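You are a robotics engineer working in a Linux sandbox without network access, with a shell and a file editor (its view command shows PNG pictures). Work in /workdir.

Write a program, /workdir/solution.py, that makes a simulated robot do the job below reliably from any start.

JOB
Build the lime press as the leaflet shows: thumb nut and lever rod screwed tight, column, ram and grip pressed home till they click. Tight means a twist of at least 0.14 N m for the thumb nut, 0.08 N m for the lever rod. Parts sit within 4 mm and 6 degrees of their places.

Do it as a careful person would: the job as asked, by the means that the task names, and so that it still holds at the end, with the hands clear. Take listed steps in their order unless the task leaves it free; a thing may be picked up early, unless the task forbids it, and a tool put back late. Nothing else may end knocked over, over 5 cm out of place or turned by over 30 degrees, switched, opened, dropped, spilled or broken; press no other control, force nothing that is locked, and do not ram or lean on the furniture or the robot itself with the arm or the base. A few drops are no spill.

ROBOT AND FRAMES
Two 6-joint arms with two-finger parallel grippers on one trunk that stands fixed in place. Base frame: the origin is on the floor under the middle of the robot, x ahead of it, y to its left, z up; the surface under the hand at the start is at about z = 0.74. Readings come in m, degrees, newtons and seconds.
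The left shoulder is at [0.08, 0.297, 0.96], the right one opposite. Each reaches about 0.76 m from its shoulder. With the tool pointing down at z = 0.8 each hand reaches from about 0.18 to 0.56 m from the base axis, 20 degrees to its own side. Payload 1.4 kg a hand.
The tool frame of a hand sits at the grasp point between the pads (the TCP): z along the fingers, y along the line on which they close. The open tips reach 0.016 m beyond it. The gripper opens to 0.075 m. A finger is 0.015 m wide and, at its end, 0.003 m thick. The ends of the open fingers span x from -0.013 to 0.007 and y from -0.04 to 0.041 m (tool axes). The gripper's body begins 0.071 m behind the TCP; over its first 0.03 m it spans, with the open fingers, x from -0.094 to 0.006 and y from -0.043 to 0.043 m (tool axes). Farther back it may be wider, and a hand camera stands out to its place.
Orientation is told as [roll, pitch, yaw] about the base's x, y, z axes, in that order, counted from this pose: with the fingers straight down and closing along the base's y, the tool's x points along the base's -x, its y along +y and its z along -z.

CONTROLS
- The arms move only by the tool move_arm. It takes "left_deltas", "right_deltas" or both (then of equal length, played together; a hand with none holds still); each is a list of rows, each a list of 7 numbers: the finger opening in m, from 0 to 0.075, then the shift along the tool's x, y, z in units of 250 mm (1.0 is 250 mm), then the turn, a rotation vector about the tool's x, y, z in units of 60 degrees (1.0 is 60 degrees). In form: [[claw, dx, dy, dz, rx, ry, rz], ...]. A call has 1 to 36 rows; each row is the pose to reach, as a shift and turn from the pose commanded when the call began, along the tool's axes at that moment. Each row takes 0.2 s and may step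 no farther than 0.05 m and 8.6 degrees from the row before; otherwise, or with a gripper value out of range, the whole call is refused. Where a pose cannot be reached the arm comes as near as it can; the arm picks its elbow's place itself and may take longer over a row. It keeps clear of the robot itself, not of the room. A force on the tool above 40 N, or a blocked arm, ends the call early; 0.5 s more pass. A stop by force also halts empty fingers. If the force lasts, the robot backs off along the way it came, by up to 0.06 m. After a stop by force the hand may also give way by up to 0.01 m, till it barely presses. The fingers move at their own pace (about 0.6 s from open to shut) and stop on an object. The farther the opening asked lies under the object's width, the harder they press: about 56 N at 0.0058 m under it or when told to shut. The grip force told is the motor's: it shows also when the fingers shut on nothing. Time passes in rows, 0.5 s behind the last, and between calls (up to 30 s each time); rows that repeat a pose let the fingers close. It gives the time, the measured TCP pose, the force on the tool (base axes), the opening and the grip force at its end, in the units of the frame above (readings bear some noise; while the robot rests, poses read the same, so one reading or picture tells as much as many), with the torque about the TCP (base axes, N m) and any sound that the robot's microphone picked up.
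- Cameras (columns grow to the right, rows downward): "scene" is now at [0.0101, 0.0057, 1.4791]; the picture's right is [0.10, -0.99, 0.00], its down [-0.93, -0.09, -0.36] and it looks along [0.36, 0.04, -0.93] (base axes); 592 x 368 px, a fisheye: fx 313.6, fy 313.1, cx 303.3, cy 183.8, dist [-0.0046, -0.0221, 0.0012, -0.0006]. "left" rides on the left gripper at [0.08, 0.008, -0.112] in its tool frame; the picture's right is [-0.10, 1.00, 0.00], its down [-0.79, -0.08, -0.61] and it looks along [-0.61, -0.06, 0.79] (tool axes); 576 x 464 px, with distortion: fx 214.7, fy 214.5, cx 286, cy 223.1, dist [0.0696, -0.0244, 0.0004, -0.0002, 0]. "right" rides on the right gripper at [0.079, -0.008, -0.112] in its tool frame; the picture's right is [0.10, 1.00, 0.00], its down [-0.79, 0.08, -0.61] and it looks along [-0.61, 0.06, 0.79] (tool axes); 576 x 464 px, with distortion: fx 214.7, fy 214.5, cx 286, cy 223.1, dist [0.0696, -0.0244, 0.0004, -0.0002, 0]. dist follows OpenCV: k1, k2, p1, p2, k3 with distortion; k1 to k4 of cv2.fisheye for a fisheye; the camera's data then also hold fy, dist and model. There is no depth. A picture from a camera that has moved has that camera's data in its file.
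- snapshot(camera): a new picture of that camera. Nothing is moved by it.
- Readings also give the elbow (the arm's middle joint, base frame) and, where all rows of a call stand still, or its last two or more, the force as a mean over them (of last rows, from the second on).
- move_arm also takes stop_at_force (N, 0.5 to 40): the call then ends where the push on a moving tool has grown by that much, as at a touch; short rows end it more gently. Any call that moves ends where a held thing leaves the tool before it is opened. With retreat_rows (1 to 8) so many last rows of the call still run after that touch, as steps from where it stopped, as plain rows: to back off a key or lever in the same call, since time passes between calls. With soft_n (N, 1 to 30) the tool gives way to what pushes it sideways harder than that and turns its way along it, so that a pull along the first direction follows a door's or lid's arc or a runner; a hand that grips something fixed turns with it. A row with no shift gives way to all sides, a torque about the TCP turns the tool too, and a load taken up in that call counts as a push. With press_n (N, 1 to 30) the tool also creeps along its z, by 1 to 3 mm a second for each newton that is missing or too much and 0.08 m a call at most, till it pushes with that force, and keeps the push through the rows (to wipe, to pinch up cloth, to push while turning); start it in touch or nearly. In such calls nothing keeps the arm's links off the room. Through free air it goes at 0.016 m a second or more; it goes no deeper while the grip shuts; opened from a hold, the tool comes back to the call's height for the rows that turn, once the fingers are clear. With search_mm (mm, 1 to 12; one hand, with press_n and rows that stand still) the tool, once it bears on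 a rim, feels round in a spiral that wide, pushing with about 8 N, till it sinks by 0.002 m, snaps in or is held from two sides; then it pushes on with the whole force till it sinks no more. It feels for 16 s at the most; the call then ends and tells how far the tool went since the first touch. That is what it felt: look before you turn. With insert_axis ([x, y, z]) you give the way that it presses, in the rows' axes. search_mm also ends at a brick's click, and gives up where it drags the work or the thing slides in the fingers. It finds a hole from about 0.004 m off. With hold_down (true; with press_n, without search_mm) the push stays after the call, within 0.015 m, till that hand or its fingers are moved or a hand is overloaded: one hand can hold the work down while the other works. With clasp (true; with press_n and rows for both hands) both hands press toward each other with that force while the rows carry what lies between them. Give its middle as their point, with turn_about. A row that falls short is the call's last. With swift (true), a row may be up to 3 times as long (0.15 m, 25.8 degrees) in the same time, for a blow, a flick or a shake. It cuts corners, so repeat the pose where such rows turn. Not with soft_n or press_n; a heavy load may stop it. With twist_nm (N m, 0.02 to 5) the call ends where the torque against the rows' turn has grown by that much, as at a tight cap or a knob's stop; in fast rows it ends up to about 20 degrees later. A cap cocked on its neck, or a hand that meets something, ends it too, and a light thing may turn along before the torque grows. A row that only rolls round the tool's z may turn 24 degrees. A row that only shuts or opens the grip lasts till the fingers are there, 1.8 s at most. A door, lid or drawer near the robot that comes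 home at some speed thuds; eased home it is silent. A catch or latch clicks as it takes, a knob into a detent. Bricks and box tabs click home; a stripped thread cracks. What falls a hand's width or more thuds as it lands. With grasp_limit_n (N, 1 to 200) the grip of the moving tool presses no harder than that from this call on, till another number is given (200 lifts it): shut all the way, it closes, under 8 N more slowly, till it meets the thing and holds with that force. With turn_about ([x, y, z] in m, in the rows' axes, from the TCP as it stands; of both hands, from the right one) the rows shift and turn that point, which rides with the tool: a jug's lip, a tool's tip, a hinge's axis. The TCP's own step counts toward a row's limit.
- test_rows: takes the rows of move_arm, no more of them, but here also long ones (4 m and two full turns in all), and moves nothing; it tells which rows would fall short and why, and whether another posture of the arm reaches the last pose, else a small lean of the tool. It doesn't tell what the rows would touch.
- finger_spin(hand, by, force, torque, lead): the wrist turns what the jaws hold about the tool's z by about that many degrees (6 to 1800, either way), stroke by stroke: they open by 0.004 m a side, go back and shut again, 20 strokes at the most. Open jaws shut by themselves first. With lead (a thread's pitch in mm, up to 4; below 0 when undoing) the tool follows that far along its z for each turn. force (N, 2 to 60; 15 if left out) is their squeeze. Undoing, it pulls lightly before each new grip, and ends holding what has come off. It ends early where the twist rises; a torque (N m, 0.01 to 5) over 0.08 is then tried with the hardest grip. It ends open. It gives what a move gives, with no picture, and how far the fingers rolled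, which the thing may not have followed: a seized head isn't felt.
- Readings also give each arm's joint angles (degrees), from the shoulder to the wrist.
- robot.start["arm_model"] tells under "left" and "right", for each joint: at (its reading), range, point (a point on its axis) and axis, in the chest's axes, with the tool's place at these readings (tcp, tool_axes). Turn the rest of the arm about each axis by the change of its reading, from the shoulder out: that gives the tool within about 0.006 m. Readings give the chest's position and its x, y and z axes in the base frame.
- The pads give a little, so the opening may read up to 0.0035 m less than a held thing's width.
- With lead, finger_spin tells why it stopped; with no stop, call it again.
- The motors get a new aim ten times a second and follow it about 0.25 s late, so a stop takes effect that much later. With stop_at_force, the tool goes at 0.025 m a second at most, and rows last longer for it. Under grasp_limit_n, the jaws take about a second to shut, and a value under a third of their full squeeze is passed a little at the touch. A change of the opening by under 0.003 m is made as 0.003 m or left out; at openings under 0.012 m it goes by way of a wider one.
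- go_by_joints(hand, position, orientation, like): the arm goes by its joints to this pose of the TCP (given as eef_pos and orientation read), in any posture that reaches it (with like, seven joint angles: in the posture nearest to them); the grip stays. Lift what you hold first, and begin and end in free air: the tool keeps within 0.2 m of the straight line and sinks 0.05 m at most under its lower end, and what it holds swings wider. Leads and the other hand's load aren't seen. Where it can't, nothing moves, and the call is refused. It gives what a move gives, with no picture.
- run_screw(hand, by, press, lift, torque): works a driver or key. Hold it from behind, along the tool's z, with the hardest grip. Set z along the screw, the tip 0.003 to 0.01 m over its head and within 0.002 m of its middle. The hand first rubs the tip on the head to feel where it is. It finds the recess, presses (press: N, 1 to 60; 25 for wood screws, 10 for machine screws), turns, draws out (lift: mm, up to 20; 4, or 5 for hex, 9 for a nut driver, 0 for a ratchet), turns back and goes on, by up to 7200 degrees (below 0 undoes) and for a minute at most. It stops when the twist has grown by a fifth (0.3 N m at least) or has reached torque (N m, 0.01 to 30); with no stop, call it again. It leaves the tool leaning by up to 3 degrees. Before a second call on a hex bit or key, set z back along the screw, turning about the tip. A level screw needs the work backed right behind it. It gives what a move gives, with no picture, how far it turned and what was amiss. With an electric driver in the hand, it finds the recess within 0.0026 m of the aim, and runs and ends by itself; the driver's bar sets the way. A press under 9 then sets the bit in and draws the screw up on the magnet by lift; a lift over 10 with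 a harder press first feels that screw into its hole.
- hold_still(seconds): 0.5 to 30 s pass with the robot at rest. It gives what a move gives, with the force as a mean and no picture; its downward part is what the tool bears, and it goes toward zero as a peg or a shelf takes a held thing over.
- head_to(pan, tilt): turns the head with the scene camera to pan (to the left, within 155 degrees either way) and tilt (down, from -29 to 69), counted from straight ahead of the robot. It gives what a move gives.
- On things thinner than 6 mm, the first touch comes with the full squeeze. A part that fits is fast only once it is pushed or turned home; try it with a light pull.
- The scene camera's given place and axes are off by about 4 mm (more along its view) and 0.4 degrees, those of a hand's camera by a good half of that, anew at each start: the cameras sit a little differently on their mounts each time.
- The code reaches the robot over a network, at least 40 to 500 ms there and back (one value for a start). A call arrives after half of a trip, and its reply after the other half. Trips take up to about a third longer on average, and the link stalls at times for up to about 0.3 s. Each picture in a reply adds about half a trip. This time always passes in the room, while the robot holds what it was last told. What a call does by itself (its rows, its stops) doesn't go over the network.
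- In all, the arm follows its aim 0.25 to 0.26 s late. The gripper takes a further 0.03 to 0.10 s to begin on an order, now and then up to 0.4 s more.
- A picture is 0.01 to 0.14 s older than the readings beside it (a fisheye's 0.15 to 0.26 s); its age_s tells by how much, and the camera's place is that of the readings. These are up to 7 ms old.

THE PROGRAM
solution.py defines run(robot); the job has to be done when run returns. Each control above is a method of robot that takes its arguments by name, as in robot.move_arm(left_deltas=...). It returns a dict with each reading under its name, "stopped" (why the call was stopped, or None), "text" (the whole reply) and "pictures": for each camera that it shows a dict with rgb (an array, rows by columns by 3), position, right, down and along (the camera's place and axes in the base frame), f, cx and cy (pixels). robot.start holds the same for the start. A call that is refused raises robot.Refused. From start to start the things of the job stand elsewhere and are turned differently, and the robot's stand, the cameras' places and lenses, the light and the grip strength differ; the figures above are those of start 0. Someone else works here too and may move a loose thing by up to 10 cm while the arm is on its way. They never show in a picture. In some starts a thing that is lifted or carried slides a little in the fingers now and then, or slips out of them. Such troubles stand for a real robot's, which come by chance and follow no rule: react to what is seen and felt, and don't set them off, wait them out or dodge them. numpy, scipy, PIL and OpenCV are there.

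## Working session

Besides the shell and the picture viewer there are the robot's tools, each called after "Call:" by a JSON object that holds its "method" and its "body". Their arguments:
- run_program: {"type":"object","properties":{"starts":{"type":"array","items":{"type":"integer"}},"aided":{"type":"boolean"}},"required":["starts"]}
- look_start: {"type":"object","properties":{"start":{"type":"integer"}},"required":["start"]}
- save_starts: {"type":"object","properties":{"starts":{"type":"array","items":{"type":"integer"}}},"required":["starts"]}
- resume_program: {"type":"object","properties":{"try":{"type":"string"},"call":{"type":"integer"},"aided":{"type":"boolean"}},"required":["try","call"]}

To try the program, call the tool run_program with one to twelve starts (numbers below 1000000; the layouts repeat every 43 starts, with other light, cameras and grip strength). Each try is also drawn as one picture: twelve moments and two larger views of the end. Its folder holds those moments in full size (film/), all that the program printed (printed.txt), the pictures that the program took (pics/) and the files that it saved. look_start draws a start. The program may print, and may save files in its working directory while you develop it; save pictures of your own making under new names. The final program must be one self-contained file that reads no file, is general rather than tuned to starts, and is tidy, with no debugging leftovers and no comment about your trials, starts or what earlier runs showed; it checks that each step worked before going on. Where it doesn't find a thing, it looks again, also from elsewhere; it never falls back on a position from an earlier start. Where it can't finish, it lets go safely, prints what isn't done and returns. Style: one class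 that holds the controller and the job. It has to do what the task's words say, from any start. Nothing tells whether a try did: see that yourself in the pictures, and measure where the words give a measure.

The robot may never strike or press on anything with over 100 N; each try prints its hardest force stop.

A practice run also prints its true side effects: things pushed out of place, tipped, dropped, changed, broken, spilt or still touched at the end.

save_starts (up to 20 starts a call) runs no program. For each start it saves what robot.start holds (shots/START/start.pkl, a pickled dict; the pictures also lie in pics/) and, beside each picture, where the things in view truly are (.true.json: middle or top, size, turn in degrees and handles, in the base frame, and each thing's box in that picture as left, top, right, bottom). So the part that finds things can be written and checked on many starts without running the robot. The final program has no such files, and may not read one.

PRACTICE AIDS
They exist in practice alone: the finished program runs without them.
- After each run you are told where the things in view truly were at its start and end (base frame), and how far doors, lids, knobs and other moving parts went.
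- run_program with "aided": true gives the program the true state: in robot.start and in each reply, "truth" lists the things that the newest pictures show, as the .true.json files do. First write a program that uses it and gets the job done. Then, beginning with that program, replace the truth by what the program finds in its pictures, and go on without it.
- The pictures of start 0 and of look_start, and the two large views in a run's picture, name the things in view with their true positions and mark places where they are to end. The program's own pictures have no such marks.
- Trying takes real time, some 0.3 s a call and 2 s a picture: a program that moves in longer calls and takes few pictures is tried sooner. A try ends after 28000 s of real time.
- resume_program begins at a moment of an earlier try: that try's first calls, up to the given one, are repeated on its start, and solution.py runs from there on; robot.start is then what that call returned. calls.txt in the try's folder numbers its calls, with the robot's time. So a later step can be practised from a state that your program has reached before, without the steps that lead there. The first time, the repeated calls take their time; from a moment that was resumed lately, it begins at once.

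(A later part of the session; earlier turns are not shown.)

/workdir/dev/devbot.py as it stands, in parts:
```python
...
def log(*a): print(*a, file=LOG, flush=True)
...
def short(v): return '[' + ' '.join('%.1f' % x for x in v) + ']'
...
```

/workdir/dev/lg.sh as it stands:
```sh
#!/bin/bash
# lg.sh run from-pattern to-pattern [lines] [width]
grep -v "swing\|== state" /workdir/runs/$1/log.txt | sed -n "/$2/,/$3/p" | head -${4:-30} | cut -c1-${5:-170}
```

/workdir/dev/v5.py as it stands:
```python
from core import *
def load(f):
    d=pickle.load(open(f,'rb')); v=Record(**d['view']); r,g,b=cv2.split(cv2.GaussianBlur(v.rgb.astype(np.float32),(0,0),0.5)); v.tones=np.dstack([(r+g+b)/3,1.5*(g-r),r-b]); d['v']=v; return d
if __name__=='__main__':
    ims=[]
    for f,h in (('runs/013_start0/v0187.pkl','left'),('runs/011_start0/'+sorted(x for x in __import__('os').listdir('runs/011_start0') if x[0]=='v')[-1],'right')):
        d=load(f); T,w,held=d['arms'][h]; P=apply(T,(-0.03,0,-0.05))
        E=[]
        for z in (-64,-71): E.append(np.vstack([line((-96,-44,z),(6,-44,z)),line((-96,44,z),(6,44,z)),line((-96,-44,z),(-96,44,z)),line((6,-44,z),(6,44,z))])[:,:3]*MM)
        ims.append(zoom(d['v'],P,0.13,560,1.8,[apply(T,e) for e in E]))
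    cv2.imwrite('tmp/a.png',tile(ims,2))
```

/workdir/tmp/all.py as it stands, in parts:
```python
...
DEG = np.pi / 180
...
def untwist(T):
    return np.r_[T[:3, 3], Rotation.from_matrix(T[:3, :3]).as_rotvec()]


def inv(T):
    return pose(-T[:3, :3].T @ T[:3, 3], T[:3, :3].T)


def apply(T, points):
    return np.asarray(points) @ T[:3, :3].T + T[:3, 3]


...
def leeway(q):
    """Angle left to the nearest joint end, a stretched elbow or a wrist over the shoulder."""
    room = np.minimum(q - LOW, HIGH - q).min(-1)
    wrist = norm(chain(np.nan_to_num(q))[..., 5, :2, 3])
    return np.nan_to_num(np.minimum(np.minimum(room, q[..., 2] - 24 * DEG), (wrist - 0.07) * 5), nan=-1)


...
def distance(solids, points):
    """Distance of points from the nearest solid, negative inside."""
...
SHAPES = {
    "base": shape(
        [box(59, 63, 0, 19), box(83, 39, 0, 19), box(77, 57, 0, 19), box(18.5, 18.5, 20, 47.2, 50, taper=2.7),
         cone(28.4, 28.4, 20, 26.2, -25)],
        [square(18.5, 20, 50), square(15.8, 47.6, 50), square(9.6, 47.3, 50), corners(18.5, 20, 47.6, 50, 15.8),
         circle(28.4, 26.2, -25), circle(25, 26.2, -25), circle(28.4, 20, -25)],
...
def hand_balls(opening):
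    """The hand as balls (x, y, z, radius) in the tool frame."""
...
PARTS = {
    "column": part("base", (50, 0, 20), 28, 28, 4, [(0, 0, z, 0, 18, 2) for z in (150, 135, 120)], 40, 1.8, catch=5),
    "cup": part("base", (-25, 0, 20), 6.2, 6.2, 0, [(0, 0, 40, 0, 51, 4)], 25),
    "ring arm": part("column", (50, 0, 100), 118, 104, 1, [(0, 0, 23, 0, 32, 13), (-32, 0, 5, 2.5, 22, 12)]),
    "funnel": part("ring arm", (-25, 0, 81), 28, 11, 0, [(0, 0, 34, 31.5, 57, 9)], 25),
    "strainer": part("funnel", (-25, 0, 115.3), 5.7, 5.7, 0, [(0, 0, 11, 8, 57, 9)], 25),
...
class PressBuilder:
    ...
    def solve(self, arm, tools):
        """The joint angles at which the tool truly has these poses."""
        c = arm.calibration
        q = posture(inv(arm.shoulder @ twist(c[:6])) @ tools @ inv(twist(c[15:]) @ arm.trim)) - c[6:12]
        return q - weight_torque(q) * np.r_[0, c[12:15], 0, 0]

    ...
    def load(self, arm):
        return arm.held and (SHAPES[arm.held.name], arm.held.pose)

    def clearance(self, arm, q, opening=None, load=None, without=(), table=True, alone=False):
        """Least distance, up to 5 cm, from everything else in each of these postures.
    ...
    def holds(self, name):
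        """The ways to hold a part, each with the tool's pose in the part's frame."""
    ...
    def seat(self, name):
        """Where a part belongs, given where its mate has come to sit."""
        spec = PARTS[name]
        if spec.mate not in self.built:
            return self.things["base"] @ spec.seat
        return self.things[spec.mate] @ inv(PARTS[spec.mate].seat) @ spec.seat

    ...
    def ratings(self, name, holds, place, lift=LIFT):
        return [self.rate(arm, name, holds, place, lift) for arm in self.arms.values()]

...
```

```bash
cd /workdir && export OMP_NUM_THREADS=1 OPENBLAS_NUM_THREADS=1; cat >> dev/off.py <<'E'
def state(run,tag):
    s=PressBuilder.__new__(PressBuilder); vars(s).update(pickle.load(open(sorted(glob.glob(f'runs/{run}/state_{tag}*.pkl'))[0],'rb'))); s.reply={'left_gripper_width':.075,'right_gripper_width':.075}; return s
E
cat > dev/h4.py <<'E'
from off import *
for run,n,name in (('029_start7',202,'strainer'),('029_start45',183,'strainer'),('029_start7',0,'sleeve'),('029_start60',0,'sleeve'),('029_start18',0,'ring arm')):
    n=n or int([l for l in open(f'runs/{run}/log.txt') if 'neither' in l and name in l][0].split()[2])
    s=state(run,'trouble_%d'%n); H=s.holds(name); seat=s.seat(name)
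    print(run,n,name,'takes',np.max(s.ratings(name,H,s.things[name]),1),'gives',np.max(s.ratings(name,H,seat,PARTS[name].clear+.025),1),'at',short(untwist(inv(s.things['base'])@s.things[name])*U))
    h=[h for h in H if h.pitch==25][0]; hand=hand_balls(round(h.opening,3))
    print('   ',{k:round(1e3*(distance(SHAPES[k].solids,apply(inv(T)@seat@h.tool,hand[:,:3]))-hand[:,3]).min(),1) for k,T in s.things.items() if k in s.built})
    for arm in s.arms.values():
        q=s.solve(arm,np.array([seat@h.tool for h in H])); ok=leeway(q)>3*DEG; print('   ',arm.side,ok.sum(),short(untwist(arm.trim)*U),np.sort(s.clearance(arm,q[ok],h.opening,without=[name],table=False,alone=True))[-3:]*1e3)
E
python3 dev/h4.py; dev/lg.sh 029_start60 "--- sleeve" "--- gear" 22 150
```

```text
029_start7 202 strainer takes [-inf -inf] gives [1.47 1.38] at [102.3 238.6 25.0 0.8 180.0 0.0]
    {'column': np.float64(29.0), 'cup': np.float64(49.7), 'ring arm': np.float64(14.3), 'funnel': np.float64(10.1)}
    left 128 [2.1 -0.3 0.4 0.0 -0.2 -0.3] [10.46 10.47 10.47]
    right 63 [-0.5 1.6 0.9 0.2 0.0 -0.4] [10.46 10.46 10.47]
029_start45 183 strainer takes [-inf -inf] gives [1.49 1.49] at [-146.9 104.7 25.0 -0.4 180.0 -0.0]
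    {'column': np.float64(29.6), 'cup': np.float64(50.3), 'ring arm': np.float64(15.7), 'funnel': np.float64(10.1)}
    left 97 [1.1 1.3 1.5 0.1 -0.1 -0.2] [10.46 10.46 10.47]
    right 131 [0.1 -0.5 0.9 -0.1 0.0 0.0] [10.46 10.47 10.47]
029_start7 360 sleeve takes [-inf -inf] gives [1.46 1.24] at [-177.8 360.0 38.0 57.4 -170.6 0.0]
    {'column': np.float64(14.0), 'cup': np.float64(89.9), 'ring arm': np.float64(14.6), 'funnel': np.float64(55.5), 'strainer': np.float64(50.6), 'dome': np.float64(54.3)}
    left 17 [0.6 0.7 -2.1 -0.4 -0.0 -0.4] [13.99 13.99 13.99]
    right 9 [-0.6 0.7 1.3 -0.2 0.2 -0.2] [13.99 13.99 13.99]
029_start60 310 sleeve takes [-inf -inf] gives [1.49 1.38] at [126.7 9.7 13.0 71.6 65.6 65.6]
    {'column': np.float64(14.0), 'cup': np.float64(90.5), 'ring arm': np.float64(15.0), 'funnel': np.float64(57.0), 'strainer': np.float64(52.3), 'dome': np.float64(57.2)}
    left 13 [-1.9 -0.7 -2.0 -0.1 0.5 0.0] [13.99 13.99 13.99]
    right 15 [1.0 -3.0 -1.8 -0.4 -0.5 0.5] [13.99 13.99 13.99]
029_start18 130 ring arm takes [-inf -inf] gives [1.62 1.62] at [-193.2 225.9 -0.0 -0.0 0.0 112.7]
    {'column': np.float64(-9.2), 'cup': np.float64(65.9)}
    left 24 [0.2 0.1 -0.2 0.0 0.2 -0.1] [19.78 21.95 22.28]
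    right 19 [-0.2 -0.9 -0.4 0.1 -0.0 0.1] [19.78 21.94 22.27]
--- sleeve  right (0, 45, 0) score 3.5 stop None cpu 0.0 t 1020.1
   part 378 sleeve error [1.3 -0.5 -0.0]old -> [-0.1 0.8 -0.6] P34/356 sl66/162 P34/356 sl48/162 P34/356 sl62/162
   load 395  est [7.2 1.9 110.2 0.3 5.7 -0.1] true [8.0 1.0 110.0] yaw -90 tilt 1 ba47/170 ba32/399 sl71/78 sl43/51 worth 0.60
   load 398  est [7.2 -0.8 92.1 -0.2 -2.5 0.2] true [5.0 -1.0 93.0] yaw -90 tilt 3 ba47/196 ba36/399 sl67/87 sl76/64 worth 0.71
   probe 409 [4.9 1.2 66.4 -0.0 1.1 0.2] F [-2.6, -1.3, 1.2] w 0.0255
   press 3.5 410 [0.7 -1.0 57.4 -0.7 2.4 0.2] F [0.5, 0.8, 2.6] w 0.0255
   lowered 412 [1.4 0.2 -1.2 -0.5 1.3 -0.0] F [0.5, -1.0, 3.0] w 0.0255
   seated sleeve True [0.9 -0.5 0.9 -0.6 1.0 0.0] true [0.0 0.0 0.0] yaw -90 tilt 1 P41/233 sl67/78 P34/302 sl64/72 P42/229 sl64/87 P34/306 sl64/72
--- gear head  left (1, 35, 0) score 4.2 stop None cpu 0.1 t 1083.4
```

```bash
cd /workdir && grep -h "seated dome\|seated strainer" runs/029*/log.txt | cut -c1-100 | awk 'NR%2==1{a=$0} NR%2==0{print substr(a,19,72), "|", substr($0,11,76)}' | head -12; dev/lg.sh 029_start51 "--- ram" "trouble" 14 135; echo; dev/lg.sh 029_start51 "seated gear" "--- nut" 1; echo; dev/lg.sh 029_start19 "--- strainer" "trouble" 26 135
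```

```text
 True [-0.2 0.2 -1.7 0.5 -1.1 1.0] true [-1.0 -1.0 -0.8] yaw -20 tilt 1  | dome True [-2.1 -1.5 -1.6 -0.6 -0.8 1.0] true [-2.0 -1.0 -0.8] yaw -73 tilt 
 True [0.2 -0.7 -1.5 -0.2 -1.0 0.1] true [-1.0 1.0 -0.8] yaw 179 tilt 1  | dome True [0.3 -0.9 -1.1 0.1 -0.5 0.1] true [0.0 -1.0 -0.8] yaw 32 tilt 1 P5
 True [-0.4 0.5 -5.0 -4.6 -8.2 0.8] true [-1.0 0.0 -0.8] yaw -10 tilt 1  | dome True [1.4 -1.3 -16.0 -0.8 0.6 0.8] true [-1.0 2.0 -0.8] yaw -75 tilt 1 
 True [-1.9 1.4 -0.2 5.4 0.7 0.1] true [0.0 1.0 -0.8] yaw 239 tilt 1 P57 | dome True [-2.7 -0.7 -0.8 1.1 -1.4 -0.3] true [-3.0 0.0 -0.8] yaw -37 tilt 1
 True [-1.2 0.5 -0.6 2.5 0.3 -0.4] true [-2.0 0.0 -0.8] yaw 133 tilt 1 P | dome True [-3.6 -1.0 -1.0 0.9 -0.6 -1.0] true [-4.0 -1.0 -0.8] yaw 129 tilt 
 True [0.1 0.7 -1.1 1.1 1.0 0.1] true [0.0 1.0 -0.8] yaw 9 tilt 1 P51/36 | dome True [-2.2 -0.4 -0.8 0.9 -1.1 0.0] true [-2.0 0.0 -0.8] yaw -4 tilt 1 P
 True [-0.4 1.9 -1.8 0.6 -0.8 -0.1] true [-1.0 1.0 -0.8] yaw 19 tilt 1 P | dome True [-1.1 -0.3 -1.9 -0.4 -1.8 -0.1] true [-2.0 0.0 -0.8] yaw -17 tilt 
 True [-0.7 0.4 -1.5 0.5 1.8 1.4] true [-1.0 1.0 -0.8] yaw 57 tilt 1 P52 | dome True [-1.2 0.1 -0.3 -0.8 -1.6 1.3] true [-2.0 0.0 -0.8] yaw 243 tilt 1 
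 True [-0.3 0.6 -0.2 2.2 1.8 -0.0] true [-1.0 0.0 -0.8] yaw 268 tilt 1 P | dome True [-1.0 -0.7 -0.8 2.7 -0.3 -0.1] true [-2.0 -1.0 -0.8] yaw 45 tilt 1
 True [-1.3 -0.6 -1.0 -0.5 1.5 1.2] true [-2.0 -1.0 -0.8] yaw 235 tilt 1 | dome True [-0.6 -0.8 -1.2 -1.0 0.3 1.4] true [0.0 -1.0 -0.8] yaw 143 tilt 1 
--- ram  right (0, 45, 0) score 4.6 stop None cpu 0.2 t 1149.1
   part 562 ram error [-0.6 -2.0 0.3] -> [0.0 -2.7 0.0] P53/368 ho56/495 ra62/76
   load 573  est [-4.4 -1.0 78.6 0.2 -1.5 0.3] true [-5.0 -1.0 79.0] yaw -59 tilt 1 ba44/181 ba38/275 ra63/97 ra58/79 ge57/300 ge45/310
   load 576  est [-3.5 -0.9 64.4 0.1 -1.6 -0.1] true [-4.0 -1.0 64.0] yaw -60 tilt 1 ba45/274 ba37/275 ra61/97 ra55/80 ge56/297 ge44/31
   probe 582 [-1.0 1.1 54.0 0.5 -1.8 0.2] F [0.5, 1.0, 1.5] w 0.0171
   press 3.5 583 [-7.6 -4.2 39.8 -0.8 -0.1 0.3] F [1.1, 1.3, 1.1] w 0.0171
   stir 586 [-0.2 1.7 9.0 0.4 -1.9 0.0] F [-2.7, -3.5, 1.9] w 0.0171
   load 588 touch est [0.4 0.0 12.0 -0.3 -1.4 -0.3] true [-1.0 0.0 11.0] yaw -59 tilt 1 ba42/281 ba39/268 ra57/53 ra56/26 ge52/284 ge44
   stir 591 [0.7 0.9 11.7 0.2 -1.9 -0.7] F [-1.2, -1.0, 3.5] w 0.0171
   load 593 touch est [0.9 0.5 12.7 0.2 -1.6 -1.0] true [-1.0 0.0 12.0] yaw -59 tilt 1 ba43/280 ba39/270 ra58/53 ra45/37 ge55/291 ge45/
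   stir 596 [1.5 0.9 12.5 0.3 -1.8 -0.9] F [-1.6, -3.6, 2.8] w 0.0171
   load 598 touch est [4.0 2.1 12.5 0.4 -2.1 -1.0] true [0.0 0.0 12.0] yaw -59 tilt 1 ba44/279 ba39/272 ra51/54 ra43/35 ge53/290 ge43/2
   stir 601 [3.4 1.8 12.2 0.1 -1.9 -0.8] F [-1.9, -1.6, 1.3] w 0.0171
   load 603 touch est [1.8 0.9 13.4 0.0 -1.7 -0.9] true [-1.0 0.0 12.0] yaw -59 tilt 1 ba44/279 ba39/270 ra56/54 ra45/37 ge55/291 ge43/

   seated gear head True [0.2 0.3 -0.2 0.4 -2.0 0.2] true [-0.0 0.0 -1.0] yaw 0 tilt 2 P61/141 ge60/334 P45/256 ge56/348 P62/141 ge60/334 P44/255 ge56/348

--- strainer  left (0, 35, 0) score 4.6 stop None cpu 0.2 t 814.4
   part 386 strainer error [1.1 1.3 0.5] -> [-1.7 1.9 -2.0] P0/0 st45/167
   load 397  est [1.6 2.0 40.4 1.7 -0.3 1.6] true [2.0 1.0 40.2] yaw -9 tilt 1 ba49/316 ba54/488 st53/139 st39/145 fu51/138 fu57/124 wo
   load 400  est [2.7 0.6 18.5 0.6 -0.2 1.2] true [3.0 0.0 18.2] yaw -10 tilt 2 ba53/316 ba54/487 st51/139 st44/147 fu53/109 fu64/123 w
   probe 410 [-1.0 1.5 2.0 0.4 -0.1 1.0] F [-3.7, 2.1, -0.8] w 0.0563
   HOLD 412 2 strainer slid [7.5 -0.8 11.6 0.1 -1.5 0.1] error [1.0 -1.2 -13.9] 1 ba52/326 ba54/486 st60/137 st55/127 fu0/0 fu48/86 wor
   load 412 touch est [0.4 -0.2 -11.7 -0.3 -1.5 0.8] true [-1.0 1.0 2.2] yaw -10 tilt 1 ba52/326 ba54/486 st60/137 st55/127 fu0/0 fu48/
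   lowered 412 [0.4 -0.2 -11.7 -0.3 -1.5 0.8] F [-3.7, 2.1, -0.8] w 0.0563
   seated strainer True [-0.4 0.5 -5.0 -4.6 -8.2 0.8] true [-1.0 0.0 -0.8] yaw -10 tilt 1 P49/384 st42/161 P53/351 st33/158 P47/418 st5
--- dome  right (0, 25, 0) score 5.1 stop None cpu 0.2 t 874.9
   part 419 dome error [-0.4 -0.1 -0.0] -> [-0.4 -0.8 -0.5] P57/267 do49/124
   load 429  est [-8.8 2.4 41.7 -4.5 -8.1 1.2] true [-12.0 4.0 42.2] yaw 171 tilt 9 ba51/321 ba57/477 do60/96 do45/59 st49/122 st34/142
   load 432  est [-4.4 5.3 25.0 -4.1 -8.6 0.9] true [-8.0 7.0 25.2] yaw 171 tilt 10 ba49/312 ba57/479 do60/97 do46/62 st48/109 st32/143
   probe 436 [-1.8 3.9 13.3 -4.7 -9.0 1.3] F [-3.6, -2.9, 5.3] w 0.0182
   HOLD 438 2 dome slid [-0.8 -0.0 -0.6 -0.1 4.1 0.1] error [0.2 0.0 -0.1] 7 ba49/306 ba57/478 do55/97 do61/60 st48/110 st35/131 worth 
   load 438 touch est [-3.8 5.2 14.3 -2.5 -5.5 1.4] true [-6.0 6.0 14.2] yaw 170 tilt 7 ba49/306 ba57/478 do55/97 do61/60 st48/110 st35
   stir 439 [-1.7 2.6 1.9 -4.6 -8.6 0.8] F [-2.8, -4.0, 0.7] w 0.0182
   load 441 touch est [-1.6 2.8 2.9 -4.6 -8.4 0.9] true [-4.0 4.0 2.2] yaw 168 tilt 9 ba48/311 ba57/479 do43/58 do54/20 st44/108 st33/1
   load 444  est [-2.2 2.0 2.7 -4.7 -7.9 1.0] true [-5.0 4.0 2.2] yaw 168 tilt 9 ba51/311 ba56/479 do44/57 do38/28 st42/107 st31/123 wo
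   probe 448 [-2.3 1.6 1.6 -4.7 -8.9 0.7] F [0.5, 0.3, 3.3] w 0.0182
   load 450 touch est [-1.9 1.7 2.3 -4.6 -8.7 0.7] true [-5.0 4.0 2.2] yaw 168 tilt 10 ba49/311 ba57/480 do48/56 do40/23 st43/109 st35/
   stir 451 [-1.8 1.9 1.8 -4.5 -8.9 1.2] F [-2.5, -3.8, 1.0] w 0.0182
   load 453 touch est [-1.7 2.7 2.3 -4.4 -8.7 1.2] true [-5.0 4.0 2.2] yaw 168 tilt 10 ba49/309 ba57/480 do47/56 do41/23 st42/108 st30/
   load 456  est [-3.2 0.8 3.6 -4.7 -8.4 0.9] true [-6.0 2.0 3.2] yaw 168 tilt 10 ba51/310 ba56/482 do48/58 do52/24 st41/107 st31/127 w
   probe 464 [-1.0 0.9 2.4 -4.4 -9.1 1.2] F [-4.2, -3.0, 2.0] w 0.0182
   load 466 touch est [-0.7 1.4 2.4 -4.3 -9.0 1.2] true [-4.0 3.0 2.2] yaw 168 tilt 11 ba50/311 ba56/481 do49/57 do60/23 st39/107 st28/
```

```bash
cd /workdir && for k in 60 15; do grep -v "swing\|== state" runs/029_start$k/log.txt | grep -B2 -A1 "cannot reach" | cut -c1-150; done; echo; grep -v "swing\|== state" runs/029_start6/log.txt | grep -B4 -A5 ">>.*blocked" | cut -c1-130; echo;  grep -v "swing\|== state" runs/029_start19/log.txt | grep -B14 -m1 "ring arm does not slide" | cut -c1-110;  grep -v "swing\|== state" runs/029_start19/log.txt | grep -A7 -B5 -m1 "HOLD 209" | cut -c1-110
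```

```text
   press 19 103 [-8.4 -2.7 -5.2 -0.9 1.9 0.4] F [-2.4, -1.4, 17.4] w 0.0175
   press 0 104 [-4.5 0.2 -0.3 -0.4 1.2 0.3] F [-8.1, -7.4, -5.0] w 0.0175
!!! trouble 105 the right arm cannot reach that far
--- column  left (1, 35, 0) score 5.7 stop None cpu 0.1 t 320.8
   load 338 touch est [0.7 0.3 17.6 0.3 -5.0 -0.2] true [-1.0 1.0 15.0] yaw 0 tilt 5 ba52/346 ba49/290 ge65/270 ge57/244 worth 0.60
   lowered 339 [0.0 -0.1 -2.2 0.4 0.3 -0.4] F [0.1, 0.7, -1.4] w 0.0538
!!! trouble 340 the left arm cannot reach that far
--- gear head  right (1, 35, 0) score 5.3 stop None cpu 0.1 t 728.9
--
   lowered 565 [-1.5 -1.1 2.3 0.3 -1.5 -0.2] F [-5.2, -3.3, 3.8] w 0.0151
   tight 612 -0.02 0.32
!!! trouble 613 the right arm cannot reach that far
--- rod  right (0, 35, 0) score 4.6 stop None cpu 0.2 t 1341.2

   lowered 706 [-2.4 0.8 0.3 -0.3 -0.1 0.2] F [-1.6, -0.4, 1.5] w 0.0219
   press 9 708 [-3.4 0.4 -5.5 -0.9 0.7 0.2] F [0.1, -2.0, 7.4] w 0.0219
   press 14 709 [-4.1 0.2 -8.9 -1.1 1.1 0.3] F [-1.6, -2.6, 13.5] w 0.0219
   press 19 710 [-6.6 -0.5 -18.8 -2.2 2.0 0.6] F [-1.9, -2.0, 16.4] w 0.0219
   >> 711 ['heard: snap', 'stopped in row 4 (right hand): the arm was blocked; the commanded pose is now the measured one']
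!!! trouble 712 the right arm fell short: stopped in row 4 (right hand): the arm was blocked; the commanded pose is now the measur
   load 715 touch est [-1.2 -0.7 -2.3 0.9 -1.0 0.2] true [-2.0 -3.0 -0.3] yaw -23 tilt 2 ba41/328 ba42/247 gr54/39 gr75/61 ro46/59
   lowered 715 [-1.2 -0.7 -2.3 0.9 -1.0 0.2] F [0.6, 1.1, 0.6] w 0.0219
   press 0 717 [0.6 -2.0 -2.2 1.0 -1.0 0.0] F [-3.8, -2.5, 0.5] w 0.0219
   seated grip True [-1.7 -0.3 -1.2 2.1 -1.6 0.0] true [-2.0 -3.0 -1.2] yaw -23 tilt 2 P32/139 gr73/82 P42/292 gr72/78 P35/126 gr7

   part 185 ring arm error [-2.6 0.2 -0.0] -> [-1.4 0.3 -0.0] P0/0 ri54/367
   load 195  est [-4.9 -3.1 137.4 -0.2 3.0 -0.0] true [-3.0 -3.0 139.0] yaw 0 tilt 3 ba59/301 ba59/101 ri46/25
   load 198  est [1.2 -1.3 126.9 -0.0 0.7 -0.3] true [2.0 -1.0 127.0] yaw 0 tilt 0 ba66/249 ba60/100 ri46/262 
   probe 203 [1.5 -0.8 100.2 -0.5 0.0 0.4] F [-2.4, -1.7, 1.0] w 0.021
   press 3.5 204 [0.3 -1.7 98.1 -0.7 0.4 0.4] F [-0.2, -0.4, 3.1] w 0.021
   stir 207 [0.1 -1.1 83.7 0.5 0.2 -0.3] F [0.2, -0.7, 4.4] w 0.0213
   HOLD 209 2 ring arm slid [3.7 -0.2 -2.6 1.2 -15.9 -0.0] error [0.0 -0.5 0.1] 17 ba52/302 ba68/47 ri52/265 r
   load 209 touch est [0.9 -1.6 95.5 0.1 -16.1 -1.3] true [-2.0 0.0 82.0] yaw 0 tilt 17 ba52/302 ba68/47 ri52/
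   stir 212 [0.7 -2.0 62.3 -0.4 1.1 -0.4] F [1.4, -0.1, -3.0] w 0.0213
   load 214 touch est [-0.5 -1.7 61.9 -0.4 0.9 -0.5] true [-0.0 -1.0 62.0] yaw 1 tilt 0 ba54/208 ba54/64 ri49/
   stir 218 [-0.3 -2.4 6.3 -0.3 -0.0 -0.4] F [-1.6, 0.4, 2.2] w 0.0213
   load 220 touch est [1.5 -1.0 7.5 -0.4 -0.1 0.1] true [-0.0 -1.0 6.0] yaw 1 tilt 1 ba59/232 ba81/33 ri50/239
   stir 223 [0.6 -0.8 7.6 -0.2 -0.4 -0.2] F [1.3, 1.0, 3.7] w 0.0213
   load 225 touch est [1.3 -0.7 7.1 -0.2 -0.1 -0.1] true [-0.0 0.0 6.0] yaw 1 tilt 1 ba58/230 ba80/33 ri50/239
!!! trouble 226 the ring arm does not slide down
   load 195  est [-4.9 -3.1 137.4 -0.2 3.0 -0.0] true [-3.0 -3.0 139.0] yaw 0 tilt 3 ba59/301 ba59/101 ri46/25
   load 198  est [1.2 -1.3 126.9 -0.0 0.7 -0.3] true [2.0 -1.0 127.0] yaw 0 tilt 0 ba66/249 ba60/100 ri46/262 
   probe 203 [1.5 -0.8 100.2 -0.5 0.0 0.4] F [-2.4, -1.7, 1.0] w 0.021
   press 3.5 204 [0.3 -1.7 98.1 -0.7 0.4 0.4] F [-0.2, -0.4, 3.1] w 0.021
   stir 207 [0.1 -1.1 83.7 0.5 0.2 -0.3] F [0.2, -0.7, 4.4] w 0.0213
   HOLD 209 2 ring arm slid [3.7 -0.2 -2.6 1.2 -15.9 -0.0] error [0.0 -0.5 0.1] 17 ba52/302 ba68/47 ri52/265 r
   load 209 touch est [0.9 -1.6 95.5 0.1 -16.1 -1.3] true [-2.0 0.0 82.0] yaw 0 tilt 17 ba52/302 ba68/47 ri52/
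   stir 212 [0.7 -2.0 62.3 -0.4 1.1 -0.4] F [1.4, -0.1, -3.0] w 0.0213
   load 214 touch est [-0.5 -1.7 61.9 -0.4 0.9 -0.5] true [-0.0 -1.0 62.0] yaw 1 tilt 0 ba54/208 ba54/64 ri49/
   stir 218 [-0.3 -2.4 6.3 -0.3 -0.0 -0.4] F [-1.6, 0.4, 2.2] w 0.0213
   load 220 touch est [1.5 -1.0 7.5 -0.4 -0.1 0.1] true [-0.0 -1.0 6.0] yaw 1 tilt 1 ba59/232 ba81/33 ri50/239
   stir 223 [0.6 -0.8 7.6 -0.2 -0.4 -0.2] F [1.3, 1.0, 3.7] w 0.0213
   load 225 touch est [1.3 -0.7 7.1 -0.2 -0.1 -0.1] true [-0.0 0.0 6.0] yaw 1 tilt 1 ba58/230 ba80/33 ri50/239
```

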